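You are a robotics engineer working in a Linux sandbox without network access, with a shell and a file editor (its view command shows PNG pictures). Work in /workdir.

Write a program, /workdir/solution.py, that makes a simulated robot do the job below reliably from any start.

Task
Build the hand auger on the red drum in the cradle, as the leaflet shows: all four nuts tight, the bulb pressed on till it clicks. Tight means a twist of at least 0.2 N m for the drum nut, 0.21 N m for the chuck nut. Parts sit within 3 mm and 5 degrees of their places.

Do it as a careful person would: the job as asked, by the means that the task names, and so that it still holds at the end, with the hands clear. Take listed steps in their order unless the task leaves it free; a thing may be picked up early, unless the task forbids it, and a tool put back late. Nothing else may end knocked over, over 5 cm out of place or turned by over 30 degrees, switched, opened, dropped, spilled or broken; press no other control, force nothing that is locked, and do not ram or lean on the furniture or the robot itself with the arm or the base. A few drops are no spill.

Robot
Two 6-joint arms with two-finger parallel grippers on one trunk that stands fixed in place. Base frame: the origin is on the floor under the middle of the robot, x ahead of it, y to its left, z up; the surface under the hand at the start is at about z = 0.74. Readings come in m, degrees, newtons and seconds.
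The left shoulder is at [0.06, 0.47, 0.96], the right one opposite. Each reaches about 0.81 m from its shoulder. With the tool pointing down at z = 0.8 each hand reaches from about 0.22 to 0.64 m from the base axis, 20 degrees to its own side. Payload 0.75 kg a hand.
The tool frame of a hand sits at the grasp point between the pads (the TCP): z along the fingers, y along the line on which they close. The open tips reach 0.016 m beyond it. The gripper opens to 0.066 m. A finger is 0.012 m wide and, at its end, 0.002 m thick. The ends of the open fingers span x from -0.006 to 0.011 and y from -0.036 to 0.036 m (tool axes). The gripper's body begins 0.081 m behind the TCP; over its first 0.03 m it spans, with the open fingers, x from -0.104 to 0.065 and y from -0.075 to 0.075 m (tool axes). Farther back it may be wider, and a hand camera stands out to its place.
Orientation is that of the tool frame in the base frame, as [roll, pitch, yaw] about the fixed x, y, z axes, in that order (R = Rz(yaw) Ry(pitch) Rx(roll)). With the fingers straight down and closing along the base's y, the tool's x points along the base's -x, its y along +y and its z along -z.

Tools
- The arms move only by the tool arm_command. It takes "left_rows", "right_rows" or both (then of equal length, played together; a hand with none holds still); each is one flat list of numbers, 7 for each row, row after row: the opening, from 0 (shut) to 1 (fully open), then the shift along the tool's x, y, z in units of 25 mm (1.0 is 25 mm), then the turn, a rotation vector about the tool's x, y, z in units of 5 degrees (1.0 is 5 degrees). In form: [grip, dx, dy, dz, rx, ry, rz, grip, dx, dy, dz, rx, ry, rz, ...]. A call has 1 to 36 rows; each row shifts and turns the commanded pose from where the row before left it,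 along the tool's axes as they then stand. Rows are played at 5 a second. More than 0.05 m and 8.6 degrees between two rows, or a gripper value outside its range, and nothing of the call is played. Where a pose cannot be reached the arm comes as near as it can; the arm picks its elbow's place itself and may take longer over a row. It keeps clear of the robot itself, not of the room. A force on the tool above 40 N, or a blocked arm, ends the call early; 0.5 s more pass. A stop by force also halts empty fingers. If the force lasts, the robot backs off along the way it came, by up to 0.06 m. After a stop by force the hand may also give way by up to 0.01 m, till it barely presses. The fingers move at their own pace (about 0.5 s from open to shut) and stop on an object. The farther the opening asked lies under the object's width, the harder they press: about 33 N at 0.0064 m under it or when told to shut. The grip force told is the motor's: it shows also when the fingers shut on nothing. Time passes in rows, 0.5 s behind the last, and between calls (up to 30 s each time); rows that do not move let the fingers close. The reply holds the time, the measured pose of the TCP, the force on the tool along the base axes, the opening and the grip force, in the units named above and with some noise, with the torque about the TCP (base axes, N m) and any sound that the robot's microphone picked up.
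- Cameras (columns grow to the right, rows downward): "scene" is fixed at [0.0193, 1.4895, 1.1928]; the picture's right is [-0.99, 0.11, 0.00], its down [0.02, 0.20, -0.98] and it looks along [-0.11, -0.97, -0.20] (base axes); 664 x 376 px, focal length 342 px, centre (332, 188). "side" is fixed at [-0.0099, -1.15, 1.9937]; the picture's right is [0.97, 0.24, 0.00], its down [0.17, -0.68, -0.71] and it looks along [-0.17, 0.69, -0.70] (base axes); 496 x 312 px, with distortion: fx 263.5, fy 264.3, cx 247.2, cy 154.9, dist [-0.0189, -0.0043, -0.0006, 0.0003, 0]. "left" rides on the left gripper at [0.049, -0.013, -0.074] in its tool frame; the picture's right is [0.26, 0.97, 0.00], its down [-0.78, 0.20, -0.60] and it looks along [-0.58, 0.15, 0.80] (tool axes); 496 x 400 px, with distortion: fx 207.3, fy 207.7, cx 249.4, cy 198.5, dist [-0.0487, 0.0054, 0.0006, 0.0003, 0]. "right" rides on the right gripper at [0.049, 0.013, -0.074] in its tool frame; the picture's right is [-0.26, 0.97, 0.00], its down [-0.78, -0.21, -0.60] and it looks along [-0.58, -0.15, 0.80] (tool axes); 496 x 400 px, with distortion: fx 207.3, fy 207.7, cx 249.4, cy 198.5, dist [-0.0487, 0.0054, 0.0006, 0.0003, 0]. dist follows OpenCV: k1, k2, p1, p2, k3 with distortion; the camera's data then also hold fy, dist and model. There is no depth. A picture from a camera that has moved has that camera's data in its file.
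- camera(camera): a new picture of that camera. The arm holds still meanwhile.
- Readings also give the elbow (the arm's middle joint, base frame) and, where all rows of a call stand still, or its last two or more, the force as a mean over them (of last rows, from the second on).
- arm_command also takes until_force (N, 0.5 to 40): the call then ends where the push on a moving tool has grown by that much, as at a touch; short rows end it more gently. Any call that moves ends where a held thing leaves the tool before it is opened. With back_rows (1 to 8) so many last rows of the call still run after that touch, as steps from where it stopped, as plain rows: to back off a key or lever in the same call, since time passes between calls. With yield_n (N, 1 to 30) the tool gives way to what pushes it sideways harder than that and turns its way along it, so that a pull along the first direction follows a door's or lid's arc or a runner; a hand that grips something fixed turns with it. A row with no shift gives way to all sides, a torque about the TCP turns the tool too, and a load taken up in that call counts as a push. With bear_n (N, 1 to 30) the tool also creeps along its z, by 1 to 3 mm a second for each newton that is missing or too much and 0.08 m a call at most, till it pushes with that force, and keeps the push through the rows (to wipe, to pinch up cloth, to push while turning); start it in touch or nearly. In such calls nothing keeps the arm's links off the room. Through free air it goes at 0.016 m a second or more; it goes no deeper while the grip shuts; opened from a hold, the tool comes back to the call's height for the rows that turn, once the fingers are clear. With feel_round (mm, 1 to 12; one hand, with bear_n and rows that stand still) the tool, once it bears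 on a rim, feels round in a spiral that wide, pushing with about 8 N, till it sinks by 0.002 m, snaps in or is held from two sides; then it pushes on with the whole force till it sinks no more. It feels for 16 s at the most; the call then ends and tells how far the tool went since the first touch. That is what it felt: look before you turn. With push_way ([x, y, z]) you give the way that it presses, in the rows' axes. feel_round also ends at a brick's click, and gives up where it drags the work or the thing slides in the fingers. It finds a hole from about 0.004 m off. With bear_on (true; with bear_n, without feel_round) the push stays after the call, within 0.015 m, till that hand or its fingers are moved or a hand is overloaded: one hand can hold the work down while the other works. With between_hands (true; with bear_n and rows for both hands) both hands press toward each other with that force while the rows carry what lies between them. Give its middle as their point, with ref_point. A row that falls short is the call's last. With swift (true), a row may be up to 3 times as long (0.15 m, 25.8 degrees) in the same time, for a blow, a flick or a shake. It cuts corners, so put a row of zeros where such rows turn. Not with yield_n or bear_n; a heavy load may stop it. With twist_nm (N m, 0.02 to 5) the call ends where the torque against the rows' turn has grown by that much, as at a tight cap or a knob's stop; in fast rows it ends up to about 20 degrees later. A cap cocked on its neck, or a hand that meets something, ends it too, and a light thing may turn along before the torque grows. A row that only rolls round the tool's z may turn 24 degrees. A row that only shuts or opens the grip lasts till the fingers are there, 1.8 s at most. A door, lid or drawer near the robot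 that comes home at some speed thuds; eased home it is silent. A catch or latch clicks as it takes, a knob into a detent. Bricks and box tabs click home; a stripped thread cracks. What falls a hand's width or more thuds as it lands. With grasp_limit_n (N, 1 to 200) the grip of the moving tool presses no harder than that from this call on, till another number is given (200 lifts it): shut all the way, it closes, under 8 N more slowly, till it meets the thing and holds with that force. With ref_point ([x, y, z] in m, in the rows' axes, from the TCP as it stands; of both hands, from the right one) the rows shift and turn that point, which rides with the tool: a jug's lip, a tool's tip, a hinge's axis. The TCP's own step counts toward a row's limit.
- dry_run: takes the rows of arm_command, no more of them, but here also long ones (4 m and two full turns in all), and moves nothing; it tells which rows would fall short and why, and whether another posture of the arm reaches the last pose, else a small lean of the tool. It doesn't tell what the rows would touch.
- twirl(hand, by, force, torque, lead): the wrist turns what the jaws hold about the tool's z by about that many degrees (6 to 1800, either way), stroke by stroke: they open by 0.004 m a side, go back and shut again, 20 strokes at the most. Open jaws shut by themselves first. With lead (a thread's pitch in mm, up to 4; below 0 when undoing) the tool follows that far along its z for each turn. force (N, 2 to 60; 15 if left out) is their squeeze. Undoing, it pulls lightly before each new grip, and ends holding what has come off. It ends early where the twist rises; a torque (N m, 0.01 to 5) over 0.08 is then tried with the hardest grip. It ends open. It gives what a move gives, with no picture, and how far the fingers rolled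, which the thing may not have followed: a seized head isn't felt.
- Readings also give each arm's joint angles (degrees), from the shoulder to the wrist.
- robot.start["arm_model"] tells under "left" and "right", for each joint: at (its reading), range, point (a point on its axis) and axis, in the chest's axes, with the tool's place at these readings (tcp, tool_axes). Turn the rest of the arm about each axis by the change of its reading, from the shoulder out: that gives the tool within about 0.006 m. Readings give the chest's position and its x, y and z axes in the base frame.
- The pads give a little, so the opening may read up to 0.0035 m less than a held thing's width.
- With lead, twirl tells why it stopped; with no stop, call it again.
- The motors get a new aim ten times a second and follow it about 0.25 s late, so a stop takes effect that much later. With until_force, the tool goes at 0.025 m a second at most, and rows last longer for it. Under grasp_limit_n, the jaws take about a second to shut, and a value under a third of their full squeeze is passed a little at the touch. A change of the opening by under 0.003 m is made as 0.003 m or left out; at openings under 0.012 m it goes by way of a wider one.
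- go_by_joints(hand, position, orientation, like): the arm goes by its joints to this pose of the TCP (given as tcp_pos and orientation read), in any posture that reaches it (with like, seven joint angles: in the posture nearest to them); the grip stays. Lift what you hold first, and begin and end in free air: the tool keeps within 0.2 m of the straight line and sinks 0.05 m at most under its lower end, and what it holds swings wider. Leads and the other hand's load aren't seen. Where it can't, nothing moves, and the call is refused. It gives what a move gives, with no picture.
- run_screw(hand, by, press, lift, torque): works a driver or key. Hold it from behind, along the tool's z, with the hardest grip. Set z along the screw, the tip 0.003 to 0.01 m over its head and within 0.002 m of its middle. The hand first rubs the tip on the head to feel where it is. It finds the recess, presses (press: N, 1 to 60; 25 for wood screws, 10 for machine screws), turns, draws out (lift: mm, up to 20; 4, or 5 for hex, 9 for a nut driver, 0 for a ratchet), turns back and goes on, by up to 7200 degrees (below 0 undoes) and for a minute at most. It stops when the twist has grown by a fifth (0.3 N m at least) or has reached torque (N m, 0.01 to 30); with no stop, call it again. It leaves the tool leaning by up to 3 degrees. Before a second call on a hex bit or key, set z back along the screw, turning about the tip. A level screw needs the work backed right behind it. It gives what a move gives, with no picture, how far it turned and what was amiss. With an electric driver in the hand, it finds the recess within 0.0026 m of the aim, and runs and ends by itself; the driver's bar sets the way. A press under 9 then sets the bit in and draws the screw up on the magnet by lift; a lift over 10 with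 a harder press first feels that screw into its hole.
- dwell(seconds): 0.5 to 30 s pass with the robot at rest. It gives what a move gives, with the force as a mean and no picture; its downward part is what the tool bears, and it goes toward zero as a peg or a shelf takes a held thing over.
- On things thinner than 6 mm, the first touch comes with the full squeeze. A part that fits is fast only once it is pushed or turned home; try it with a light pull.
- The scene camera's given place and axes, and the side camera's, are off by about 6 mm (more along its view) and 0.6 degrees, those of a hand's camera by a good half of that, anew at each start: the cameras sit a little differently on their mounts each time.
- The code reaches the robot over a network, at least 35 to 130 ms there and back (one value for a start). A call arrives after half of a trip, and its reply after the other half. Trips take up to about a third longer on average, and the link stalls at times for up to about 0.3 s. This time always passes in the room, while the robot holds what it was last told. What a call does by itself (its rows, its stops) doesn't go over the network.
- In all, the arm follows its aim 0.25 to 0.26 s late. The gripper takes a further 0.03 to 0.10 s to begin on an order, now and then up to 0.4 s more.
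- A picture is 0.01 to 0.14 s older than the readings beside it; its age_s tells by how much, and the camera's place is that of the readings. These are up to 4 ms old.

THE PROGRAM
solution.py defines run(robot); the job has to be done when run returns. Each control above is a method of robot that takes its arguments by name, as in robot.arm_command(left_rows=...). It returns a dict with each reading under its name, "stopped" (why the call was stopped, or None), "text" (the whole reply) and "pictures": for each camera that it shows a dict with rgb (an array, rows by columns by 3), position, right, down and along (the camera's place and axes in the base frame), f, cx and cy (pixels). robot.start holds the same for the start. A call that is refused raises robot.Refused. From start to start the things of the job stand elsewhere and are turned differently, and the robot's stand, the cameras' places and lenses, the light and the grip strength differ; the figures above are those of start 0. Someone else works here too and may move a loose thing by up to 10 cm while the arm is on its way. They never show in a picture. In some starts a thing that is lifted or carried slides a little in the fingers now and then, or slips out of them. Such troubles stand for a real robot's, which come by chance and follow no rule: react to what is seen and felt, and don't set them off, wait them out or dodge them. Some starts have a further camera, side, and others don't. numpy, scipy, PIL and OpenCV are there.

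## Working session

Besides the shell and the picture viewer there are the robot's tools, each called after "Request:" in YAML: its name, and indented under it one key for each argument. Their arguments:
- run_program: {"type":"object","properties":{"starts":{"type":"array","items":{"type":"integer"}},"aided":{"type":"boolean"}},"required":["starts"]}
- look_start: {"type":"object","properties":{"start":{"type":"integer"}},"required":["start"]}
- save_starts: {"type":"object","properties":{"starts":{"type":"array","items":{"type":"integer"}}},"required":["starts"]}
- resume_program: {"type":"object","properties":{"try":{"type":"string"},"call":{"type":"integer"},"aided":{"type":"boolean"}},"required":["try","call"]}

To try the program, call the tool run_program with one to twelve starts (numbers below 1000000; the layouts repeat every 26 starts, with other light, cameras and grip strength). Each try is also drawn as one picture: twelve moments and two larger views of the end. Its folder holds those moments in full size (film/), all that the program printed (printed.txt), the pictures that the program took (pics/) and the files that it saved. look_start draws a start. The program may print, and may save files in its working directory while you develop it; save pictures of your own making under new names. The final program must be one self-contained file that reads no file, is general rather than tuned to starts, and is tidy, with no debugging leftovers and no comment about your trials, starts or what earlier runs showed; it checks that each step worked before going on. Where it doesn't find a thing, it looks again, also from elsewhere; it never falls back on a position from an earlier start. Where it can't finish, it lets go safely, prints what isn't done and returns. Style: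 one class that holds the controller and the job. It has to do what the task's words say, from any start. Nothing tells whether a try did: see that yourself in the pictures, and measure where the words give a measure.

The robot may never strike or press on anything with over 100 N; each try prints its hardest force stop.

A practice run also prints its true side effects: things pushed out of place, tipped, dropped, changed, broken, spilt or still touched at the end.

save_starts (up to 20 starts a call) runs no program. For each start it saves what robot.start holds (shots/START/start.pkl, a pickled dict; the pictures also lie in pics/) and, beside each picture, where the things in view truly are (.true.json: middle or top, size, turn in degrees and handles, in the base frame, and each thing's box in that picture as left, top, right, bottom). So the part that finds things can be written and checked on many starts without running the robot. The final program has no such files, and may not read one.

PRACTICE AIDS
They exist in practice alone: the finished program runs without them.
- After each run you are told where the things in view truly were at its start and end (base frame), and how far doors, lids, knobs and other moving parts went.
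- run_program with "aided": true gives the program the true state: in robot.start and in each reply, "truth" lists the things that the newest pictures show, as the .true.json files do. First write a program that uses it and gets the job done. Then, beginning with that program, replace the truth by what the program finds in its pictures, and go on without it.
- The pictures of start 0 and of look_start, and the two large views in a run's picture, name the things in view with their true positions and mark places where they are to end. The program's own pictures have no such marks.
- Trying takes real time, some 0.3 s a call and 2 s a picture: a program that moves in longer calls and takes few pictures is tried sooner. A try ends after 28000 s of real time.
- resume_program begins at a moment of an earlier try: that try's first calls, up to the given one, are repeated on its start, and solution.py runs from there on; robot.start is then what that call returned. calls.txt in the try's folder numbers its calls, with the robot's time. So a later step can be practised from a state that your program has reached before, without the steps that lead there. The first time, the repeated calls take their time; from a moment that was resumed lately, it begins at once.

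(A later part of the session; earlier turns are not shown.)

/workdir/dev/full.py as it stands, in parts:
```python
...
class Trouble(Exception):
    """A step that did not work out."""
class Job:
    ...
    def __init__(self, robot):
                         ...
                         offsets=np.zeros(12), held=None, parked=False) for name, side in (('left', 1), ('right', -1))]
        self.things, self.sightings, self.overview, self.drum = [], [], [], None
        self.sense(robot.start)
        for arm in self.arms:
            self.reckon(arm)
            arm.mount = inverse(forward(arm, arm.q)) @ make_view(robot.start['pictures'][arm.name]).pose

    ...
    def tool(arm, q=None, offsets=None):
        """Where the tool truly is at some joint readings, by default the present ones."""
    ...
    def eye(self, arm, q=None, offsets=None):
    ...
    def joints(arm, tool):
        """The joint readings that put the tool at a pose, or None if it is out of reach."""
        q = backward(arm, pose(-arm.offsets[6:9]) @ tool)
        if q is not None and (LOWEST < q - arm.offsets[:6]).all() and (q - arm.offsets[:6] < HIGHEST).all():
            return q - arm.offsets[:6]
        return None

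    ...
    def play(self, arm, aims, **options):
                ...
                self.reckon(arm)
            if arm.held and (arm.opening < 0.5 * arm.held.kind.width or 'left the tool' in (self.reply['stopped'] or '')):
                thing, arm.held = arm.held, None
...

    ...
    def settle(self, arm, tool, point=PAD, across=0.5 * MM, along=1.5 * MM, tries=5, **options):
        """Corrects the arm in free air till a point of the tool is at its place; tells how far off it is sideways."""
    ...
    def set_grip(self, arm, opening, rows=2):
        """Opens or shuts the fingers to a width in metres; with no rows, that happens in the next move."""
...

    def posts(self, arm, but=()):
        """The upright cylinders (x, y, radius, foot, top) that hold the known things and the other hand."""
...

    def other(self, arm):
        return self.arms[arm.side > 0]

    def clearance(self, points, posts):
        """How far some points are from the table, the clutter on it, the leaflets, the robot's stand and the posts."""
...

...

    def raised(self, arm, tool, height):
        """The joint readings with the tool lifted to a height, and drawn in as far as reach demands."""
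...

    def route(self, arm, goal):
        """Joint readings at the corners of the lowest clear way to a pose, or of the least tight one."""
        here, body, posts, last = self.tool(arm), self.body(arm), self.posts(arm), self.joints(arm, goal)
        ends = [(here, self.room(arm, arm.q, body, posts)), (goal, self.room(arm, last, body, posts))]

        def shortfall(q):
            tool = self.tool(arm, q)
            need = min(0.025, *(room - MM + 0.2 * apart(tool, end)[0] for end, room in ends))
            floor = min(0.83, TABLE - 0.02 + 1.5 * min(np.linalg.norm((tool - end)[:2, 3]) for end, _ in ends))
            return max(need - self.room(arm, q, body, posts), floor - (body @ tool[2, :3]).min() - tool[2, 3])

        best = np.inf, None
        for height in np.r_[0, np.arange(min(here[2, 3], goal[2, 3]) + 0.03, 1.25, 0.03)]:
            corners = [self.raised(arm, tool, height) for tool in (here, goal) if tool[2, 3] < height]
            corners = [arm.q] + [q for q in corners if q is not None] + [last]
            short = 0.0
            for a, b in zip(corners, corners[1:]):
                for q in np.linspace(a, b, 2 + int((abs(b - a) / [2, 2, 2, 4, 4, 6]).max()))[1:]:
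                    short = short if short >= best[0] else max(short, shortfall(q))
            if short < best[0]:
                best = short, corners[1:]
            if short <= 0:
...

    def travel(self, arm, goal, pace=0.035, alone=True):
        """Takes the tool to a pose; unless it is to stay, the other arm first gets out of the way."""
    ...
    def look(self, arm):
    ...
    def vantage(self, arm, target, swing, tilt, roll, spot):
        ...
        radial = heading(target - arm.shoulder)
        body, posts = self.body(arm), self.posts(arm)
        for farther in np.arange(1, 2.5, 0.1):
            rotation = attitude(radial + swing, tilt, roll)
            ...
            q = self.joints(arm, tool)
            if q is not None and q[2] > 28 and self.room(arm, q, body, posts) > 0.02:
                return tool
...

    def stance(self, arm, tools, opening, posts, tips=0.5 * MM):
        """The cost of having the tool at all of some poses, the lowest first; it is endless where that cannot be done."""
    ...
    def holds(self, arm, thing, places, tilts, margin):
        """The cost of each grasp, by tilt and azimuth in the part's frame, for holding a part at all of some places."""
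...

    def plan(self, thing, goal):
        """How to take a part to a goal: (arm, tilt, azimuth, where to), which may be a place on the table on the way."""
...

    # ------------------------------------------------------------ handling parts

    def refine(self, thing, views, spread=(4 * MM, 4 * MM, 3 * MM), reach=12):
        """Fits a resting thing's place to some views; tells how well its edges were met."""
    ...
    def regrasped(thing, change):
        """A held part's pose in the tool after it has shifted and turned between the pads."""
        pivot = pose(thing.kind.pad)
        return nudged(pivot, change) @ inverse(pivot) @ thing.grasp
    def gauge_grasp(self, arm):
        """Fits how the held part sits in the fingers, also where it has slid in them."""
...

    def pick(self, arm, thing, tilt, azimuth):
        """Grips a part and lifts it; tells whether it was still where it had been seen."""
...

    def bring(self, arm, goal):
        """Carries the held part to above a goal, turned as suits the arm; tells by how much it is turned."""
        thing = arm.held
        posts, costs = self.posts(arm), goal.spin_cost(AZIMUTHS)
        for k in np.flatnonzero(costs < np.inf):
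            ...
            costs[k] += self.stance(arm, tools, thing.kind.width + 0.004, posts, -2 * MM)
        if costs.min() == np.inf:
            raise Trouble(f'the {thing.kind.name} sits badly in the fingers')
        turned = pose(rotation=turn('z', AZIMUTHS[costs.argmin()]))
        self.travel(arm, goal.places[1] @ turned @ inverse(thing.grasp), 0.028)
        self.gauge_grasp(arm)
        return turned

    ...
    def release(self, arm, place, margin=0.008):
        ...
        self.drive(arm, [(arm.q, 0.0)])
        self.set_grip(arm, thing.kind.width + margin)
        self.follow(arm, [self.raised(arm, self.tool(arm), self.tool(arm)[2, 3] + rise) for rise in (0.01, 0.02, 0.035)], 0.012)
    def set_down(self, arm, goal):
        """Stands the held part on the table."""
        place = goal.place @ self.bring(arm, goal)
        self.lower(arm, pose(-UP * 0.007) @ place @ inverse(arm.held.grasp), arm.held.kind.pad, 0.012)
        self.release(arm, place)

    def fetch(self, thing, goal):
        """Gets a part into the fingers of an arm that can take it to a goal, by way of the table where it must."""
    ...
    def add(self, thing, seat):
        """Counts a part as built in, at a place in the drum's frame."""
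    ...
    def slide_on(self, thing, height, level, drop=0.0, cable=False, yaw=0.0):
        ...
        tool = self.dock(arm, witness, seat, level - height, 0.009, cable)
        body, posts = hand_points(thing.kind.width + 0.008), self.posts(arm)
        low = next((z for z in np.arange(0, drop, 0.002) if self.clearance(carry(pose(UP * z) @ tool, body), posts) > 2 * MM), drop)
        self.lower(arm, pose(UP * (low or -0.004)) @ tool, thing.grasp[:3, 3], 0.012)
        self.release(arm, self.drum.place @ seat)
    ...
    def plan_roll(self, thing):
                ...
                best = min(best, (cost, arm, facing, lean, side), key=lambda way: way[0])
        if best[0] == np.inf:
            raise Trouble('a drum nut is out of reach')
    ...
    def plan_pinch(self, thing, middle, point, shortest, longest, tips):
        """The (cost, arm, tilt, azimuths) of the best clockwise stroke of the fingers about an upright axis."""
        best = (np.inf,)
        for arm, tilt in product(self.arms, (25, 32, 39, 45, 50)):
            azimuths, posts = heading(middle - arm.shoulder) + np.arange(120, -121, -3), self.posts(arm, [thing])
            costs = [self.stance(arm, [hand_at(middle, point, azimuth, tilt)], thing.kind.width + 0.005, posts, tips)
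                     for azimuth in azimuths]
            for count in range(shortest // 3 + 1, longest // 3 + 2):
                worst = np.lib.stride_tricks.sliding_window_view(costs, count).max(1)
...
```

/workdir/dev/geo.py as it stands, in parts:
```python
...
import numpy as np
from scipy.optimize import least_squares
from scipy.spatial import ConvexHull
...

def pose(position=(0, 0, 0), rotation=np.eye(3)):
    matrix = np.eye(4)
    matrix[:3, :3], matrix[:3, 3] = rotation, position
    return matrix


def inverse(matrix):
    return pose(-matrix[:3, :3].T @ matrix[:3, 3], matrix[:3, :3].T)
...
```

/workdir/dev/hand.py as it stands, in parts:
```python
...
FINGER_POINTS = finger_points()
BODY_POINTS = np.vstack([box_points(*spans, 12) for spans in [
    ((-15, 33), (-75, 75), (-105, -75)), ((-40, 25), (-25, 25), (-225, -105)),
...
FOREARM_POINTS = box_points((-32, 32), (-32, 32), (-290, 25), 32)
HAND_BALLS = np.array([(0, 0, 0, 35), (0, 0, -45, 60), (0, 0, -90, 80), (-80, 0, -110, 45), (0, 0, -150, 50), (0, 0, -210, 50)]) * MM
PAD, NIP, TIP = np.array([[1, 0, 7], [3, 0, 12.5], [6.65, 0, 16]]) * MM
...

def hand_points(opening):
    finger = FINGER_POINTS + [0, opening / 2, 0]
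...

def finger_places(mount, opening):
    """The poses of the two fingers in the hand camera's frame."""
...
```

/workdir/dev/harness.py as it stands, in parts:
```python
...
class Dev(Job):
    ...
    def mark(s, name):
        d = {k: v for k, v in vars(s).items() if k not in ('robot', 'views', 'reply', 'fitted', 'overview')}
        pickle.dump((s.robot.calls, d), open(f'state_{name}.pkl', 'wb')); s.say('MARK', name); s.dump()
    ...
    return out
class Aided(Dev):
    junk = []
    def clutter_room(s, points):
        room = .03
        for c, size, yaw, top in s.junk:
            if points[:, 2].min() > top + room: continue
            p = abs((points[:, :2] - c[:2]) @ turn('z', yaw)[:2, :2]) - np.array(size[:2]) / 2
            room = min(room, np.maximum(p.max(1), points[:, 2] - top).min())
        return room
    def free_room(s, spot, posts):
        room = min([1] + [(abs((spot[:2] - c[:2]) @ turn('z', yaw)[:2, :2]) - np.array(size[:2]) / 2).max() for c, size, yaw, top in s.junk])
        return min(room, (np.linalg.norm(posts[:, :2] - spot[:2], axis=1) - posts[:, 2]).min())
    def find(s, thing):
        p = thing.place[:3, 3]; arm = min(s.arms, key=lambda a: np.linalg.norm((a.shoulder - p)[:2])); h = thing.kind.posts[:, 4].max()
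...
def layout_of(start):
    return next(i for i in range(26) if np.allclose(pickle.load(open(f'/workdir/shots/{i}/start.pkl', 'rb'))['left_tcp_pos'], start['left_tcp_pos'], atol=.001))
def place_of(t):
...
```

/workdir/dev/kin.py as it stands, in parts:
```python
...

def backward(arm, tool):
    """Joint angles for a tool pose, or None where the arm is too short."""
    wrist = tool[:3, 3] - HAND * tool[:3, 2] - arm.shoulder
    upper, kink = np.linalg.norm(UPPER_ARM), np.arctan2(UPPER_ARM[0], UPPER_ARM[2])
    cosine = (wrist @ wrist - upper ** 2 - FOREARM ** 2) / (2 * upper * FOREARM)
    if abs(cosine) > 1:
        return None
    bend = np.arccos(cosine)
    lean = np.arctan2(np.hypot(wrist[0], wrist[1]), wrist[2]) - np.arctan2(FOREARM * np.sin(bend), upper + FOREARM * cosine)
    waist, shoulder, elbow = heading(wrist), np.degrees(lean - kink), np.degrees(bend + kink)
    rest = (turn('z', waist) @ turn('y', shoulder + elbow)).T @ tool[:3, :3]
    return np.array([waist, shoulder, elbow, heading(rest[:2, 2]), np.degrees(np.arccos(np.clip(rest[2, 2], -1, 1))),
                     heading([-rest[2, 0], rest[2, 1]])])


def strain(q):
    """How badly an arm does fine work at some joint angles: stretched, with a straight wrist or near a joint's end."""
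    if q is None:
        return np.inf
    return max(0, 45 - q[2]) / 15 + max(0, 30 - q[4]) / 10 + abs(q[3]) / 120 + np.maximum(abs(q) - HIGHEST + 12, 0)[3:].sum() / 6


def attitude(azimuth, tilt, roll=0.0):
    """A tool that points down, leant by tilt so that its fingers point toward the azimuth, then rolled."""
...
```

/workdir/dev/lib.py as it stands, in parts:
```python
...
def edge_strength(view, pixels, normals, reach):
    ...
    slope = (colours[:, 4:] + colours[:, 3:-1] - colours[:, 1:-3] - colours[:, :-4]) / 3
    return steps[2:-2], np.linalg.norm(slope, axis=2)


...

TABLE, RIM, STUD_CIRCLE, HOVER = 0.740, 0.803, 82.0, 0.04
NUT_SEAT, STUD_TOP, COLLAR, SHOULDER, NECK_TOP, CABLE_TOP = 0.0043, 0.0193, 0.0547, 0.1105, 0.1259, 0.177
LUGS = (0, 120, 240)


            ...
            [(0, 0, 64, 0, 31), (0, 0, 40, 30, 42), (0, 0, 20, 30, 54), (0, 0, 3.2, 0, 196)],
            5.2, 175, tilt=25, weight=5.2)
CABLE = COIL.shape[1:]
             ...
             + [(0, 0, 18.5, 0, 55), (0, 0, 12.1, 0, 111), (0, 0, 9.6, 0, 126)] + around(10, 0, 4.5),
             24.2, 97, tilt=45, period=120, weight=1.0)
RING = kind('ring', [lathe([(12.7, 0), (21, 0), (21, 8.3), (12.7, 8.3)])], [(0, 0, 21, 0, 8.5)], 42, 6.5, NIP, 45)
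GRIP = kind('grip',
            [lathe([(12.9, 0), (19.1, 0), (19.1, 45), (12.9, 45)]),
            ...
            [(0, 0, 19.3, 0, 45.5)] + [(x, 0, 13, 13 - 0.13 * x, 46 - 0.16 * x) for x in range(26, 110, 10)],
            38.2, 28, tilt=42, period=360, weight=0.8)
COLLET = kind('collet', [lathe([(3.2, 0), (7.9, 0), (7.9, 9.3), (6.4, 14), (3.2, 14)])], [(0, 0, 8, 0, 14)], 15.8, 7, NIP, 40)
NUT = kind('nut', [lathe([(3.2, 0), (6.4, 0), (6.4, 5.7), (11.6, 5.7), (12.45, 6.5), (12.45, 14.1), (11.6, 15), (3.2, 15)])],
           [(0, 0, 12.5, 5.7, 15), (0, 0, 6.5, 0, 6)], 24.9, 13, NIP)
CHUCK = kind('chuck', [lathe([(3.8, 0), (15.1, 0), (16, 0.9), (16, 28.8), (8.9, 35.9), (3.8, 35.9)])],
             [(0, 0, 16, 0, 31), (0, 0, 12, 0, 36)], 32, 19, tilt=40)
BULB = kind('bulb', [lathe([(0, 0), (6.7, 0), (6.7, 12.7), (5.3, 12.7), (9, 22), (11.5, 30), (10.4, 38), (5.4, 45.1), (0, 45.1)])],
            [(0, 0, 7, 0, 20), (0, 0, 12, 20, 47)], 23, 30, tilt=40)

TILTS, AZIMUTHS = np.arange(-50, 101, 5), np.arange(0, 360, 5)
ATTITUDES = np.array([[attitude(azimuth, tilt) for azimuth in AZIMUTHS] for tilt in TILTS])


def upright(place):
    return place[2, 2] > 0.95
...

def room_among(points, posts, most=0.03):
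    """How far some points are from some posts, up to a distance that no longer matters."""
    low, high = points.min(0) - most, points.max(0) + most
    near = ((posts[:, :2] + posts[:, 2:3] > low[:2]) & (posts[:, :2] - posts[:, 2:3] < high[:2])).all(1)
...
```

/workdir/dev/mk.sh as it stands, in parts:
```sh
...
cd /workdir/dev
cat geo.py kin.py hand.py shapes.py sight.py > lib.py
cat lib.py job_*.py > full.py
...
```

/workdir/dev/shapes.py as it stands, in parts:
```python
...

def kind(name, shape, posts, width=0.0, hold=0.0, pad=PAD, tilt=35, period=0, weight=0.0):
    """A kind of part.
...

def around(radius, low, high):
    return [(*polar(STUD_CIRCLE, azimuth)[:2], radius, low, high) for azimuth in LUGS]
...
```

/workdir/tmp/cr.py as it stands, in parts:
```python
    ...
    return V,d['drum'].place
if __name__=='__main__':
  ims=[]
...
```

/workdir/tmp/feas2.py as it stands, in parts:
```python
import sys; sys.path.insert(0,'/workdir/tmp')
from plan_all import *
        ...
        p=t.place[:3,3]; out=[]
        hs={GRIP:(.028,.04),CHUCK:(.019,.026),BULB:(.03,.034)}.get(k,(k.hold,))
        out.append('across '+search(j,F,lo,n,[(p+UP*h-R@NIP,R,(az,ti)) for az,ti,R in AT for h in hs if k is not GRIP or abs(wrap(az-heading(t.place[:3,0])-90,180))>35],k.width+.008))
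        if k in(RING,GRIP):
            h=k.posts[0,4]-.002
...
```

```bash
cd /workdir && sed -i "s/hs={GRIP:(.028,.04),CHUCK:(.019,.026),BULB:(.03,.034)}.get(k,/hs={'grip':(.028,.04),'chuck':(.019,.026),'bulb':(.03,.034)}.get(k.name,/; s/if k in(RING,GRIP):/if k.name in('ring','grip'):/" tmp/feas2.py && time python3 tmp/feas2.py
```

```text
1 nut
    0 across NONE
    1 across NONE
    2 across NONE
3 ring
    0 across r d577 r9 (40, 30) n32 | wall r d575 r8 (25, 30, -90) n84 | rake r d575 r12 (25, 30, -75) n431
    1 across r d577 r9 (40, 30) n21 | wall r d575 r8 (25, 30, -90) n63 | rake r d575 r12 (25, 30, -75) n360
    2 across r d577 r7 (40, 30) n17 | wall r d575 r9 (30, 30, -90) n49 | rake r d573 r12 (25, 30, 90) n305
4 ring
    0 across NONE | wall NONE | rake NONE
    1 across NONE | wall NONE | rake NONE
    2 across NONE | wall NONE | rake NONE
7 ring
    0 across l d598 r4 (-85, 55) n2 | wall l d579 r10 (-70, 50, 90) n24 | rake l d572 r8 (-65, 40, 60) n259
    1 across l d598 r4 (-85, 55) n2 | wall l d579 r10 (-70, 50, 90) n27 | rake l d572 r8 (-65, 40, 60) n194
    2 across l d598 r4 (-85, 55) n2 | wall l d579 r9 (-70, 50, 90) n22 | rake l d572 r6 (-65, 40, 60) n153
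9 nut
    0 across r d514 r9 (-140, -40) n189
    1 across r d514 r9 (-140, -40) n189
    2 across r d514 r9 (-140, -40) n188
10 ring
    0 across r d575 r8 (90, 45) n34 | wall r d567 r8 (55, 25, -90) n127 | rake r d563 r8 (65, 25, -75) n891
    1 across r d572 r8 (90, 50) n21 | wall r d572 r11 (80, 40, -90) n101 | rake r d565 r8 (65, 25, 105) n757
    2 across r d572 r8 (90, 50) n17 | wall r d566 r10 (80, 45, -90) n67 | rake r d574 r10 (75, 25, -45) n523
11 ring
    0 across l d576 r7 (-20, 25) n45 | wall l d571 r7 (110, -40, -90) n98 | rake l d570 r7 (5, 35, 15) n406
    1 across l d578 r8 (-15, 25) n33 | wall l d577 r9 (-25, 25, -90) n69 | rake l d576 r6 (-15, 25, 0) n276
    2 across l d578 r7 (-15, 25) n25 | wall l d580 r10 (-20, 25, -90) n48 | rake l d576 r6 (10, 35, -75) n168
14 ring
    0 across NONE | wall l d572 r5 (175, -35, 90) n22 | rake l d576 r11 (5, 35, -90) n172
    1 across NONE | wall l d599 r5 (-30, 20, -90) n4 | rake l d580 r4 (15, 45, -60) n40
    2 across NONE | wall NONE | rake l d583 r4 (15, 45, 60) n10
21 ring
    0 across l d493 r9 (120, -30) n195 | wall l d467 r8 (115, -40, 90) n656 | rake l d575 r13 (-90, 5, -180) n4437
    1 across l d574 r8 (70, -40) n295 | wall l d570 r8 (65, -40, 90) n827 | rake l d575 r13 (-90, 5, -180) n5079
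    2 across l d574 r8 (70, -40) n255 | wall l d570 r8 (65, -40, 90) n641 | rake l d575 r9 (-105, 10, -180) n3824
15 bulb
    0 across l d584 r7 (-40, 30) n45
    1 across l d590 r4 (-55, 30) n13
    2 across NONE
17 chuck
    0 across l d573 r3 (-60, 45) n10
    1 across l d578 r8 (-70, 55) n27
    2 across l d578 r5 (-70, 55) n15
14 grip
    0 across r d574 r26 (15, 55) n20 | wall r d572 r30 (20, 50, -90) n108 | rake r d572 r20 (20, 50, -165) n1161
    1 across r d574 r26 (15, 55) n20 | wall r d572 r30 (20, 50, -90) n108 | rake r d572 r20 (20, 50, -165) n1161
    2 across r d574 r26 (15, 55) n20 | wall r d572 r30 (20, 50, -90) n108 | rake r d572 r20 (20, 50, -165) n1161
15 grip
    0 across r d597 r30 (30, 55) n10 | wall r d596 r30 (35, 55, 90) n12 | rake r d591 r8 (30, 55, -180) n206
    1 across r d597 r30 (30, 55) n10 | wall r d596 r30 (35, 55, 90) n12 | rake r d591 r8 (30, 55, -180) n206
    2 across r d597 r30 (30, 55) n10 | wall r d596 r30 (35, 55, 90) n12 | rake r d591 r8 (30, 55, -180) n206
25 grip
    0 across r d571 r24 (35, 50) n42 | wall r d574 r30 (0, 50, -90) n135 | rake r d574 r8 (15, 45, -180) n1323
    1 across r d571 r24 (35, 50) n42 | wall r d574 r30 (0, 50, -90) n135 | rake r d574 r8 (15, 45, -180) n1323
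    2 across r d571 r24 (35, 50) n42 | wall r d574 r30 (0, 50, -90) n135 | rake r d574 r8 (15, 45, -180) n1317
real	0m18.762s
user	0m16.614s
sys	0m2.292s
```

```bash
cd /workdir && cp -r dev old/dev_b && python3 - <<'E'
import re
def sub(path, a, b, new, keep_b=True):
    s=open(path).read(); i=s.index(a); k=s.index(b,i) if b else len(s)
    open(path,'w').write(s[:i]+new+s[k:])
def rep(path,a,b,n=1):
    s=open(path).read(); assert a in s,(path,a); open(path,'w').write(s.replace(a,b) if n==0 else s.replace(a,b,n))

# geo: batch-friendly carry
rep('dev/geo.py',"from scipy.optimize","from scipy.ndimage import distance_transform_edt, map_coordinates\nfrom scipy.optimize")
sub('dev/geo.py','def pose(','def inverse','''def pose(position=(0, 0, 0), rotation=np.eye(3)):
    matrix = np.zeros(rotation.shape[:-2] + (4, 4))
    matrix[..., :3, :3], matrix[..., :3, 3], matrix[..., 3, 3] = rotation, position, 1
    return matrix


''')
sub('dev/kin.py','def backward','def attitude','''def backward(arm, tool):
    """Joint angles for a tool pose, or for each in a list; they are not numbers where the arm is too short."""
    x, y, z = (tool[..., :3, 3] - HAND * tool[..., :3, 2] - arm.shoulder).T
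    upper, kink = np.linalg.norm(UPPER_ARM), np.arctan2(UPPER_ARM[0], UPPER_ARM[2])
    cosine = (x * x + y * y + z * z - upper ** 2 - FOREARM ** 2) / (2 * upper * FOREARM)
    bend, waist = np.arccos(np.where(abs(cosine) < 1, cosine, np.nan)), np.arctan2(y, x)
    lean = np.arctan2(np.hypot(x, y), z) - np.arctan2(FOREARM * np.sin(bend), upper + FOREARM * cosine)
    c, s, axes = np.cos(waist), np.sin(waist), tool[..., :3, :3].T
    out, aside = c * axes[:, 0] + s * axes[:, 1], c * axes[:, 1] - s * axes[:, 0]
    c, s = np.cos(lean + bend), np.sin(lean + bend)
    under, along = c * out - s * axes[:, 2], s * out + c * axes[:, 2]
    return np.degrees([waist, lean - kink, bend + kink, np.arctan2(aside[2], under[2]), np.arccos(np.clip(along[2], -1, 1)),
                       np.arctan2(along[1], -along[0])]).T


def strain(q):
    """How badly an arm does fine work at some joint angles: stretched, with a straight wrist or near a joint's end."""
    cost = np.maximum(45 - q[..., 2], 0) / 15 + np.maximum(30 - q[..., 4], 0) / 10 + abs(q[..., 3]) / 120
    cost = cost + np.maximum(abs(q) - HIGHEST + 12, 0)[..., 3:].sum(-1) / 6
    return np.where(((LOWEST < q) & (q < HIGHEST)).all(-1), cost, np.inf)


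''')
sub('dev/hand.py','BODY_POINTS = ','HAND_BALLS','''BODY_POINTS = {side: np.vstack([box_points(*spans, 12) for spans in [
    ((-15, 33), (-75, 75), (-105, -75)), ((-40, 25), (-25, 25), (-225, -105)),
    ((-110, -40), (-21, 21), (-140, -85)), ((42, 66), (-24 * side, 0), (-92, -69))]]) for side in (1, -1)}
FOREARM_RADIUS = 0.042
''')
sub('dev/hand.py','def hand_points','def finger_places','''def hand_points(side, opening):
    finger = FINGER_POINTS + [0, opening / 2, 0]
    return np.vstack([finger, finger * [1, -1, 1], BODY_POINTS[side]])


''')
sub('dev/shapes.py','def kind(','def around','''def hold(height, width, pad=PAD, aside=0, margin=12):
    """A way to grip a part: across a width, with a point of the pads at a height on its axis or aside from it.

    It lists the tool's poses in the part's frame by tilt and azimuth. The fingers come open by the margin.
    """
    points = np.array([polar(aside * MM, azimuth + 90, height * MM) for azimuth in AZIMUTHS])
    return Bag(tools=pose(points - ATTITUDES @ pad, ATTITUDES), height=height * MM, width=width * MM, pad=pad, margin=margin * MM)


def kind(name, shape, posts, holds=(), tilt=35, period=0, weight=0.0):
    """A kind of part.

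    Posts are upright cylinders (x, y, radius, foot, top) that hold it, for keeping clear. It is built in with the first of its
    holds, best with the hand at that tilt; the others get it out of tight places. It looks the same after a turn by its period.
    """
    posts = np.array(posts, float) * MM
    for way in holds:
        body = np.vstack([hand_points(side, 2 * holds[0].width + 0.012 - way.width if way.aside else way.width + 0.012) for side in (1, -1)])
    return Bag(name=name, shape=shape, posts=posts, holds=holds, width=holds and holds[0].width, tilt=tilt, period=period, weight=weight)


''')
E
grep -n "kind.hold\|kind.pad\|kind.width\|posts(\|clearance(\|\.room(\|room_among\|hand_points\|BODY_POINTS\|FOREARM_POINTS" dev/job_*.py dev/harness.py | wc -l
```

```text
40
```

```bash
cd /workdir && cat > tmp/ed.py <<'E'
def sub(path, a, b, new):
    path='/workdir/dev/'+path; s=open(path).read(); i=s.index(a); k=s.index(b,i+1) if b else len(s)
    open(path,'w').write(s[:i]+new+s[k:])
def rep(path,a,b,n=1):
    path='/workdir/dev/'+path; s=open(path).read(); assert a in s,(path,a); open(path,'w').write(s.replace(a,b) if n==0 else s.replace(a,b,n))
E
cat > dev/space.py <<'E'


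# ---------------------------------------------------------------- room

GRID_STEP, FAR = 0.004, 0.07
GRID = [np.arange(low, high, GRID_STEP, dtype=np.float32) for low, high in ((0.1, 0.86), (-0.7, 0.7), (0.736, 1.06))]
TABLE = 0.740


def bare_space():
    """Distances, up to FAR, from the robot's stand and from the leaflets that lean at the back of the table."""
    x, z = GRID[0][:, None, None], GRID[2]
    fixed = np.minimum(0.8 * (0.75 + 0.72 * (z - TABLE) - x), np.maximum(x - 0.165, z - 0.9))
    return np.repeat(np.minimum(fixed, FAR), len(GRID[1]), 1)


def stamp(space, posts):
    """Puts upright cylinders (x, y, radius, foot, top) into a grid of distances."""
    for x, y, radius, foot, top in posts:
        spans = (x - radius, x + radius), (y - radius, y + radius), (foot, top)
        box = tuple(slice(*np.searchsorted(line, (low - FAR, high + FAR))) for line, (low, high) in zip(GRID, spans))
        xs, ys, zs = (line[part] for line, part in zip(GRID, box))
        radial, upright = np.hypot(xs[:, None, None] - x, ys[:, None] - y) - radius, np.maximum(zs - top, foot - zs)
        np.minimum(space[box], np.maximum(radial.astype(np.float32), upright.astype(np.float32)), out=space[box])
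    return space


def gaps(space, points):
    """How far each point is from what stands on the table."""
    cells = (points.reshape(-1, 3) - [line[0] for line in GRID]) / GRID_STEP
    return map_coordinates(space, cells.T, order=1, mode='nearest').reshape(points.shape[:-1])


def clearance(space, places, points):
    """How far some points stay from everything, the table included, at each of some places."""
    points = points @ places[:, :3, :3].transpose(0, 2, 1) + places[:, None, :3, 3]
    return np.minimum(gaps(space, points), points[..., 2] - TABLE).min(1)
E
python3 - <<'E'
import sys; sys.path.insert(0,'/workdir/tmp')
from ed import *
rep('mk.sh','hand.py shapes.py','hand.py space.py shapes.py')
rep('shapes.py','TABLE, RIM, STUD_CIRCLE, HOVER = 0.740, 0.803, 82.0, 0.04','RIM, STUD_CIRCLE, HOVER, MARGIN = 0.803, 82.0, 0.04, 0.012')
rep('shapes.py','LUGS = (0, 120, 240)\n','''LUGS, HANDLE = (0, 120, 240), -112
TILTS, AZIMUTHS = np.arange(-45, 141, 5), np.arange(0, 360, 5)
ATTITUDES = np.array([[attitude(azimuth, tilt) for azimuth in AZIMUTHS] for tilt in TILTS])
''')
sub('shapes.py','def hold(','def around','''def hold(height, width, pad=PAD, aside=0):
    """A way to grip a part: across a width, with a point of the pads at a height on its axis or aside from it.

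    It lists the tool's poses in the part's frame, by tilt and azimuth.
    """
    points = np.array([polar(aside * MM, azimuth + 90, height * MM) for azimuth in AZIMUTHS])
    return Bag(tools=pose(points - ATTITUDES @ pad, ATTITUDES), width=width * MM, pad=pad, aside=aside)


def misses(points, posts):
    radial = np.hypot(points[:, :1] - posts[:, 0], points[:, 1:2] - posts[:, 1]) - posts[:, 2]
    return np.maximum(radial, np.maximum(points[:, 2:] - posts[:, 4], posts[:, 3] - points[:, 2:])).min() > 0.003


def kind(name, shape, posts, holds=(), tilt=35, period=0, weight=0.0):
    """A kind of part.

    Posts are upright cylinders (x, y, radius, foot, top) that hold it, for keeping clear. It is built in with the first of its
    holds, best with the hand at that tilt; the others get it out of tight places. It looks the same after a turn by its period.
    """
    posts = np.array(posts, float) * MM
    for way in holds:
        body = np.vstack([hand_points(1, way.width + MARGIN), BODY_POINTS[-1][-60:]])
        way.clear = np.array([[bool(way.aside) or misses(carry(tool, body), posts) for tool in row[:None if period == 360 else 1]]
                              for row in way.tools])
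    return Bag(name=name, shape=shape, posts=posts, holds=holds, width=holds and holds[0].width, tilt=tilt, period=period,
               weight=weight)


''')
rep('shapes.py','5.2, 175, tilt=25','[hold(175, 5.2)], tilt=25')
rep('shapes.py','24.2, 97, tilt=45','[hold(97, 24.2)], tilt=45')
rep('shapes.py','[(0, 0, 21, 0, 8.5)], 42, 6.5, NIP, 45)','[(0, 0, 21, 0, 8.5)],\n            [hold(6.5, 42, NIP), hold(7, 8.3, NIP, 16.8), hold(7, 8.3, NIP, -16.8)], tilt=45)')
rep('shapes.py','38.2, 28, tilt=42','[hold(28, 38.2), hold(38, 38.2, NIP)], tilt=42')
rep('shapes.py','[(0, 0, 8, 0, 14)], 15.8, 7, NIP, 40)','[(0, 0, 8, 0, 14)],\n              [hold(7, 15.8, NIP)], tilt=40)')
rep('shapes.py','24.9, 13, NIP)','[hold(13, 24.9, NIP)])')
rep('shapes.py','32, 19, tilt=40)','[hold(19, 32), hold(25, 32, NIP)], tilt=40)')
rep('shapes.py','23, 30, tilt=40)','[hold(30, 23), hold(32, 23, NIP)], tilt=40)')
sub('shapes.py','\nTILTS, AZIMUTHS = np.arange(-50','def upright','\n\n')
sub('shapes.py','\n\ndef room_among',None,'')

sub('job_0.py','    def posts(self','    def other(','''    def space(self, arm, but=()):
        """A grid of distances from the clutter, the known things and the other hand."""
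        space, other = self.clutter.copy(), self.other(arm)
        for thing in self.things:
            if not any(thing is spared for spared in (arm.held, *but)):
                stamp(space, posts_of(thing.kind, thing.place))
        if not other.parked:
            stamp(space, [(x, y, radius, 0, z + radius)
                          for (x, y, z), radius in zip(carry(self.tool(other), HAND_BALLS[:, :3]), HAND_BALLS[:, 3])])
        return space

''')
sub('job_0.py','    def clearance(','    def raised(','''    def room(self, arm, tools, body, space):
        """How clear some points of the tool, and the forearm, are at each of some poses."""
        swings = np.nan_to_num(backward(arm, pose(-arm.offsets[6:9]) @ tools)[:, :2])
        elbows = arm.shoulder + Rotation.from_euler('ZY', swings, degrees=True).apply(UPPER_ARM)
        forearms = np.linspace(elbows, tools[:, :3, 3] - HAND * tools[:, :3, 2], 15, axis=1)
        return np.minimum(clearance(space, tools, body), gaps(space, forearms).min(1) - FOREARM_RADIUS)

    @staticmethod
    def body(arm):
        """Points on the hand and on what it holds, in the tool's frame."""
        if not arm.held:
            return hand_points(arm.side, max(arm.opening, arm.grip * OPENING))
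        return np.vstack([hand_points(arm.side, arm.opening), carry(arm.held.grasp, post_points(arm.held.kind.posts))])

''')
sub('job_0.py','    def route(','    def travel(','''    def route(self, arm, goal):
        """Joint readings at the corners of the lowest clear way to a pose, or of the least tight one."""
        ends, body, space = np.array([self.tool(arm), goal]), self.body(arm), self.space(arm)
        rooms, best = self.room(arm, ends, body, space), (np.inf, None)
        for height in np.r_[0, np.arange(ends[:, 2, 3].min() + 0.03, 1.25, 0.03)]:
            corners = [self.raised(arm, end, height) for end in ends if end[2, 3] < height]
            corners = [arm.q] + [q for q in corners if q is not None] + [self.joints(arm, goal)]
            tools = np.array([self.tool(arm, q) for a, b in zip(corners, corners[1:])
                              for q in np.linspace(a, b, 2 + int((abs(b - a) / [2, 2, 2, 4, 4, 6]).max()))[1:]])
            away = tools[:, None, :3, 3] - ends[:, :3, 3]
            need = np.minimum((rooms - MM + 0.2 * np.linalg.norm(away, axis=2)).min(1), 0.025)
            floor = np.minimum(TABLE - 0.02 + 1.5 * np.linalg.norm(away[..., :2], axis=2).min(1), 0.83)
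            lowest = (tools[:, 2, :3] @ body.T).min(1) + tools[:, 2, 3]
            short = np.maximum(need - self.room(arm, tools, body, space), floor - lowest).max()
            if short < best[0]:
                best = short, corners[1:]
            if short <= 0:
                break
        return best[1]

''')
rep('job_0.py','''        if q is not None and (LOWEST < q - arm.offsets[:6]).all() and (q - arm.offsets[:6] < HIGHEST).all():
            return q - arm.offsets[:6]
        return None''','''        return q if (LOWEST < q).all() and (q < HIGHEST).all() else None''')
rep('job_0.py','q = backward(arm, pose(-arm.offsets[6:9]) @ tool)\n','q = backward(arm, pose(-arm.offsets[6:9]) @ tool) - arm.offsets[:6]\n')
rep('job_0.py','body, posts = self.body(arm), self.posts(arm)\n        for farther','body, space = self.body(arm), self.space(arm)\n        for farther')
rep('job_0.py','self.room(arm, q, body, posts) > 0.02','self.room(arm, tool[None], body, space)[0] > 0.02')
rep('job_0.py','0.5 * arm.held.kind.width','0.5 * arm.held.hold.width')
rep('job_0.py','self.things, self.sightings, self.overview, self.drum = [], [], [], None','self.things, self.sightings, self.overview, self.drum, self.clutter = [], [], [], None, bare_space()')

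sub('job_1.py','    def stance(','    # ------------------------------------------------------------ handling parts','''    def stance(self, arm, paths, opening, space, tips=0.5 * MM):
        """The cost of taking the tool through each of some rows of poses; it is endless where that cannot be done."""
        tools, points = paths.reshape(-1, 4, 4), hand_points(arm.side, opening)
        strains = strain(backward(arm, pose(-arm.offsets[6:9]) @ tools) - arm.offsets[:6])
        costs, tip = strains.reshape(paths.shape[:2]).max(1), points[:, 2] >= -0.005
        for part, least, enough, price in ((points[~tip][::30], 2.5 * MM, 0, 0), (points[tip], tips, 0.004, 100),
                                           (points[~tip], 2.5 * MM, 0.014, 130)):
            some = np.flatnonzero(costs < np.inf)
            if len(some):
                room = self.room(arm, paths[some].reshape(-1, 4, 4), part, space).reshape(len(some), -1).min(1)
                costs[some] += np.where(room < least, np.inf, price * np.maximum(enough - room, 0))
        return costs

    def grasp_costs(self, arm, way, places, wanted, space, margin=MARGIN):
        """The cost of each wanted grasp, by tilt and azimuth in the part's frame, for holding a part at all of some places."""
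        wanted = wanted & way.clear & (abs((places[0] @ way.tools)[..., 2, 1]) < 0.2)
        costs = np.full(wanted.shape, np.inf)
        costs[wanted] = self.stance(arm, np.array(places) @ way.tools[wanted][:, None], way.width + margin, space)
        return costs

    def table_costs(self, way, place, wanted, spaces):
        """The grasp costs of both arms for a part on the table."""
        places = [pose(UP * rise) @ place for rise in (0, HOVER / 2, HOVER)]
        return np.array([self.grasp_costs(arm, way, places, mask, space) for arm, mask, space in zip(self.arms, wanted, spaces)])

    def best_move(self, thing, way, starts, ends, target):
        """The cheapest arm and grasp for taking a part to a target, given the grasp costs at both ends."""
        later = (ends[:, :, None, :] + target.spin_cost(AZIMUTHS[None, :] - AZIMUTHS[:, None])).min(3)
        costs = starts + later + abs(TILTS - thing.kind.tilt)[:, None] / 30
        side, i, k = np.unravel_index(costs.argmin(), costs.shape)
        return Bag(cost=costs.min(), arm=self.arms[side], way=way, grasp=way.tools[i, k], target=target)

    def plan(self, thing, goal, direct=True):
        """The best next move that takes a part toward a goal: straight there, or to a better place on the table."""
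        holds, spaces = thing.kind.holds, [self.space(arm, [thing]) for arm in self.arms]
        ends = np.array([self.grasp_costs(arm, holds[0], goal.places, USUAL[0], space, 0.004) for arm, space in zip(self.arms, spaces)])
        starts = [self.table_costs(way, thing.place, [True, True], spaces) for way in holds]
        best = self.best_move(thing, holds[0], starts[0], ends if direct else ends + np.inf, goal)
        for place in self.resting_places(thing, spaces[0]) if best.cost > 4.5 and np.min(starts) < np.inf else ():
            rest = self.goal(thing, place, 0.0, HOVER)
            onward = self.best_move(thing, holds[0], self.table_costs(holds[0], place, USUAL | (not upright(place)), spaces), ends, goal)
            for way, start in zip(holds, starts):
                move = self.best_move(thing, way, start, self.table_costs(way, place, (start < np.inf).any(2, keepdims=True), spaces), rest)
                move.cost += min(onward.cost, 30) + 2 + (way is not holds[0]) + bool(way.aside)
                best = min(best, move, key=lambda option: option.cost)
            if best.cost < np.min(starts) + 5.5:
                break
        if best.cost == np.inf:
            raise Trouble(f'there is no way to grip the {thing.kind.name}')
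        return best

    @staticmethod
    def goal(thing, place, low, high, free=False):
        """A place for a part, reached from between two heights above it; a free part may be turned there afterwards."""
        period = thing.kind.period if upright(place) else 360

        def spin_cost(turned):
            off = abs(wrap(turned, period or 5))
            return np.where(off < 2.5, 0.0, 0.5 + off / 120 if free else np.inf)

        return Bag(place=place, places=[pose(UP * low) @ place, pose(UP * high) @ place], spin_cost=spin_cost)

    def resting_places(self, thing, space):
        """Clear places on the table where both hands get at a part, the best first."""
        radius = thing.kind.posts[0, 2]
        spots = np.array([(x, y, TABLE) for x in np.arange(0.24, 0.5, 0.02) for y in np.arange(-0.3, 0.3, 0.02)])
        room = gaps(space, spots) - radius
        far = np.max([np.linalg.norm((spots - arm.shoulder)[:, :2], axis=1) for arm in self.arms], 0)
        chosen = []
        for k in np.argsort(10 * np.maximum(far, 0.52) - 30 * room):
            if room[k] > 0.022 and len(chosen) < 4 and all(np.linalg.norm(spots[k] - other) > 0.05 for other in chosen):
                chosen.append(spots[k])
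        yaws = (-60, 120, -30, 150, 60, -120, 0, 180, 90, -90) if thing.kind.period == 360 else (0,)
        places = [pose(spot, turn('z', yaw)) for spot in chosen for yaw in yaws]
        if not upright(thing.place):
            places += [pose(spot + UP * radius, turn('z', yaw) @ turn('y', 90)) for spot in chosen[:2] for yaw in (140, -40, -140)]
        return [place for place in places if gaps(space, carry(place, post_points(thing.kind.posts))).min() > 0.011]

''')
rep('shapes.py',"for tilt in TILTS])\n","for tilt in TILTS])\nUSUAL = np.tile(((TILTS >= 10) & (TILTS <= 55))[:, None], (2, 1, 1))\n")
rep('job_1.py','pivot = pose(thing.kind.pad)','pivot = pose(thing.hold.pad)')
sub('job_1.py','    def pick(','    def bring(','''    def pick(self, thing, move):
        """Grips a part and lifts it; tells whether it was still where it had been seen."""
        arm, way, grasp = move.arm, move.way, move.grasp
        self.set_grip(arm, way.width + MARGIN, 0)
        self.travel(arm, pose(UP * HOVER) @ thing.place @ grasp)
        views = [self.look(arm)]
        if self.refine(thing, views).score < 0.45:
            return False
        self.line(arm, pose(UP * (0.008 if way.aside else 0.004)) @ thing.place @ grasp, 0.01)
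        views.append(self.look(arm))
        if self.refine(thing, views, reach=6).score < 0.45:
            self.line(arm, pose(UP * HOVER) @ self.tool(arm), 0.01)
            return False
        self.settle(arm, thing.place @ grasp, way.pad, MM, MM, 4)
        thing.hold, thing.grasp = way, inverse(self.tool(arm)) @ thing.place
        thing.grasp[1, 3] -= carry(thing.grasp @ grasp, way.pad)[1]
        self.set_grip(arm, 0, 4)
        if abs(arm.opening - way.width + MM) < 0.004:
            arm.held = thing
        else:
            self.set_grip(arm, way.width + MARGIN)
        self.line(arm, pose(UP * 0.03) @ self.tool(arm), 0.008)
        if arm.held:
            self.gauge_grasp(arm)
        return bool(arm.held)

''')
sub('job_1.py','        posts, costs = self.posts(arm), goal.spin_cost','        if costs.min()','''        turns = pose(rotation=np.array([turn('z', azimuth) for azimuth in AZIMUTHS]))
        paths = np.array(goal.places) @ (turns @ inverse(thing.grasp))[:, None]
        costs = goal.spin_cost(AZIMUTHS) + self.stance(arm, paths, thing.hold.width + 0.004, self.space(arm), -2 * MM)
''')
rep('job_1.py',"""        turned = pose(rotation=turn('z', AZIMUTHS[costs.argmin()]))
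        self.travel(arm, goal.places[1] @ turned @ inverse(thing.grasp), 0.028)
        self.gauge_grasp(arm)
        return turned""","""        self.travel(arm, paths[costs.argmin(), 1], 0.028)
        self.gauge_grasp(arm)
        return turns[costs.argmin()]""")
rep('job_1.py','self.set_grip(arm, thing.kind.width + margin)','self.set_grip(arm, thing.hold.width + margin)')
rep('job_1.py','arm.held.kind.pad, 0.012','arm.held.hold.pad, 0.012')
sub('job_1.py','    def fetch(',None,'''    def fetch(self, thing, goal, direct=True):
        """Gets a part into the fingers of an arm that can take it to a goal, by way of the table where it must.

        If it is not to go there directly, it is only moved to a better place.
        """
        for _ in range(7):
            self.find(thing)
            move = self.plan(thing, goal, direct)
            if self.pick(thing, move):
                if move.target is not goal:
                    self.set_down(move.arm, move.target)
                if move.target is goal or not direct:
                    return move.arm
        raise Trouble(f'the {thing.kind.name} could not be picked up')

    def hemmed_in(self, thing, earlier):
        """Whether a part will be hard to grip once some earlier ones are built in."""
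        spaces = [self.space(arm, [thing, *earlier]) for arm in self.arms]
        for space, part in product(spaces, earlier):
            stamp(space, posts_of(part.kind, self.drum.place @ part.step.seat))
        return self.table_costs(thing.kind.holds[0], thing.place, [True, True], spaces).min()
''')
rep('job_2.py',"""        body, posts = hand_points(thing.kind.width + 0.008), self.posts(arm)
        low = next((z for z in np.arange(0, drop, 0.002) if self.clearance(carry(pose(UP * z) @ tool, body), posts) > 2 * MM), drop)
""","""        body, space = hand_points(arm.side, thing.kind.width + 0.008), self.space(arm)
        low = next((z for z in np.arange(0, drop, 0.002) if clearance(space, pose(UP * z) @ tool[None], body) > 2 * MM), drop)
""")
sub('job_3.py','        for arm in self.arms:\n            posts = self.posts(arm, [thing])',"        if best[0] == np.inf:","""        ways = list(product(outward + np.arange(-55, 56, 10), (-56, -48, -40, 40, 48, 56), (1, -1)))
        paths = np.array([[flank_at(top + polar(NUT.width / 2, facing) + polar(along, facing - 90), facing, lean, side)
                           for along in np.sign(lean) * np.array([-0.011, 0.015])] for facing, lean, side in ways])
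        for arm in self.arms:
            costs = self.stance(arm, paths, 0, self.space(arm, [thing]))
            costs += [3 * abs(np.cos(np.radians(facing - heading(top - arm.shoulder)))) + abs(abs(lean) - 48) / 20
                      for facing, lean, _ in ways]
            best = min(best, (costs.min(), arm, *ways[costs.argmin()]), key=lambda way: way[0])
""")
sub('job_3.py','            azimuths, posts = heading(middle','            for count in',"""            azimuths = heading(middle - arm.shoulder) + np.arange(120, -121, -3)
            tools = np.array([[hand_at(middle, point, azimuth, tilt)] for azimuth in azimuths])
            costs = self.stance(arm, tools, thing.kind.width + 0.005, spaces[arm.name], tips)
""")
rep('job_3.py','        best = (np.inf,)\n        for arm, tilt','        best, spaces = (np.inf,), {arm.name: self.space(arm, [thing]) for arm in self.arms}\n        for arm, tilt')
open('/workdir/dev/shapes.py','a').write('''

def step(kind, seat, low, entry):
    """A part's seat in the drum's frame; it is let go between there and low above, and comes in with its foot at entry."""
    return Bag(kind=kind, seat=seat, low=low, high=entry - seat[2, 3])


STEPS = [step(COIL, pose(-UP * 0.019), 0, 0.036), step(COVER, pose(), 0, 0.195),
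         *[step(NUT, pose(polar(STUD_CIRCLE * MM, azimuth, NUT_SEAT)), 0.007, 0.04) for azimuth in LUGS],
         step(RING, pose(UP * COLLAR), 0.035, 0.192), step(GRIP, pose(UP * (COLLAR + 0.0083), turn('z', HANDLE)), 0.02, 0.192),
         step(COLLET, pose(UP * NECK_TOP), 0, 0.192), step(CHUCK, pose(UP * SHOULDER), 0.008, 0.192),
         step(BULB, pose(UP * (CABLE_TOP - 0.011)), 0, 0.196)]
''')
# harness
sub('harness.py','class Aided','    def find(','''class Aided(Dev):
    junk = []
    def seed(s, truth): super().seed(truth); s.make_clutter()
    def make_clutter(s):
        s.clutter = bare_space(); xy = np.stack(np.meshgrid(GRID[0], GRID[1], indexing='ij'), -1)
        for c, size, yaw, top in s.junk:
            p = (abs((xy - c[:2]) @ turn('z', yaw)[:2, :2]) - np.array(size[:2]) / 2).max(2).astype(np.float32); m = p < FAR
            s.clutter[m] = np.minimum(s.clutter[m], np.maximum(p[m][:, None], GRID[2] - np.float32(top)))
        s.parts = []
        for st in STEPS:
            t = next((t for t in s.things if t.kind is st.kind and not any(t is p for p in s.parts)), None)
            if t: t.step = st; s.parts.append(t)
''')
sub('harness.py','    def plan(s','    def refine(','''    def plan(s, thing, goal, *a):
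        r = super().plan(thing, goal, *a); W = thing.place @ r.grasp
        s.say('plan', thing.kind.name, mm(thing.place[:3, 3]), r.arm.name, 'cost', r2(r.cost), 'hold', [w is r.way for w in thing.kind.holds].index(True), 'tilt', round(np.degrees(np.arctan2(W[2, 0], W[2, 2])) % 360 - 180), 'az', round(wrap(heading(W[:3, 1]) - 90)), 'direct' if r.target is goal else ('via', mm(r.target.place[:3, 3]), r2(r.target.place[:3, 2]))); return r
''')
rep('harness.py',"'fitted', 'overview')","'fitted', 'overview', 'clutter')")
rep('harness.py',"        return s\n    def seed","        if hasattr(s, 'make_clutter'): s.make_clutter()\n        for t in s.things:\n            if hasattr(t, 'hold'): t.hold = min(t.kind.holds, key=lambda w: abs(w.tools - t.hold.tools).sum())\n        return s\n    def seed")
E
dev/mk.sh; cat > tmp/plan_all.py <<'E'
import sys; sys.path.insert(0,'/workdir')
exec(open('/workdir/dev/full.py').read()+open('/workdir/dev/harness.py').read())
sys.path.insert(0,'/workdir/tmp'); from tt import *
class Rb:
    Refused=Exception
def job(i):
    r=Rb(); r.start=pickle.load(open(f'/workdir/shots/{i}/start.pkl','rb')); j=Aided(r); j.seed(truth(i))
    for a in j.arms: a.parked=True
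    return j
def desc(t,m):
    W=t.place@m.grasp; return f"{m.arm.name[0]}{np.degrees(np.arctan2(W[2,0],W[2,2]))%360-180:.0f}{' ^w'[min(2,[w is m.way for w in t.kind.holds].index(True))+bool(m.way.aside)*(m.way is t.kind.holds[1] if len(t.kind.holds)>1 else 0)].strip()}({m.cost:.0f})"
if __name__=='__main__':
  for i in map(int,sys.argv[1:]):
    j=job(i); D=j.drum.place; out=[]; t0=time.process_time(); j.say=lambda *a: None
    G=lambda t: j.goal(t,D@t.step.seat,t.step.low,t.step.high,t.kind is GRIP)
    def gather(first):
        for k,t in enumerate(j.parts):
            if k>=2:
                c=j.hemmed_in(t,j.parts[first:k])
                if c>3:
                    try: m=j.plan(t,G(t),False); out.append(f'[early {t.kind.name} {c:.1f} {desc(t,m)}]'); t.place=m.target.place
                    except Trouble: out.append(f'[early {t.kind.name} {c:.1f} FAIL]')
    for k,t in enumerate(j.parts):
        if k<2: gather(k)
        g=G(t)
        try:
            m=j.plan(t,g); o=f'{t.kind.name[:3]}:{desc(t,m)}'
            for _ in range(2):
                if m.target is g: break
                t.place=m.target.place; m=j.plan(t,g); o+='>'+desc(t,m)
            if m.target is not g: o+='???'
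        except Trouble: o=t.kind.name+':FAIL'
        out.append(o); j.add(t,t.step.seat)
        if k==4:
          for t in j.parts[2:5]:
            try: r=j.plan_roll(t); out.append(f'R{r[0].name[0]}{wrap(r[1]):.0f},{r[2]},{r[3]}')
            except Trouble: out.append('roll:FAIL')
            top=carry(D,[*t.seat[:2,3],STUD_TOP]); w=[j.plan_pinch(t,top-UP*d,TIP,9,27,tp) for d,tp in ((.008,MM),(.0025,-MM))]; kk=int(w[1][0]+3<w[0][0]); r=w[kk]
            out.append('pinch:FAIL' if len(r)<2 else f'{"FC"[kk]}{r[0]:.0f}{r[1].name[0]}{r[2]}[{r[3][0]:.0f},{r[3][-1]:.0f}]')
        if t.kind is CHUCK:
            r=j.plan_pinch(t,D[:3,3]+UP*(SHOULDER+.02),PAD,30,180,.002); out.append('FAIL' if len(r)<2 else f'{r[0]:.0f}{r[1].name[0]}{r[2]}[{r[3][0]:.0f},{r[3][-1]:.0f}]')
    print(i,D[:2,3].round(3),*out,f'{time.process_time()-t0:.0f}s',flush=True)
E
export OMP_NUM_THREADS=1 OPENBLAS_NUM_THREADS=1; python3 - <<'E'
import sys,time; sys.path.insert(0,'/workdir/dev'); t=time.time()
from lib import *
print(time.time()-t)
a=Bag(shoulder=np.array([.06,.47,.96])); q=np.array([[10,20,60,-30,70,40.],[-50,-10,90,120,30,-100]])
print(backward(a,forward(a,q[0])),backward(a,np.array([forward(a,x) for x in q])))
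E
python3 tmp/plan_all.py 0 7
```

```text
1.9154939651489258
[ 10.  20.  60. -30.  70.  40.] [[  10.   20.   60.  -30.   70.   40.]
 [ -50.  -10.   90.  120.   30. -100.]]
0 [0.53 0.1 ] coi:l25(0) cov:l35(1) nut:l40(2) nut:r35(3)>l35(1) nut:r35(0) Rl55,40,1 C6l45[-73,-91] Rl65,48,-1 F1l25[-47,-74] Rl-135,-48,1 F1r25[74,47] rin:l35(1) gri:r25(4)>l25(1) col:l40(1) chu:l40(1) 3l32[28,-104] bul:r55(2) 26s
7 [0.47 0.1 ] [early ring inf l45w(7)] coi:l25(0) cov:l45(1) nut:l35(1) nut:r35(5)>l20(1) nut:r30(0) Rl45,48,1 C3l32[-82,-109] Rl75,-40,-1 F1l25[-54,-81] Rl-135,-48,1 F1r25[74,47] rin:l45(1) gri:r45(3) col:l25(2) chu:l30(1) 1l25[45,-129] bul:l40(0) 22s
```

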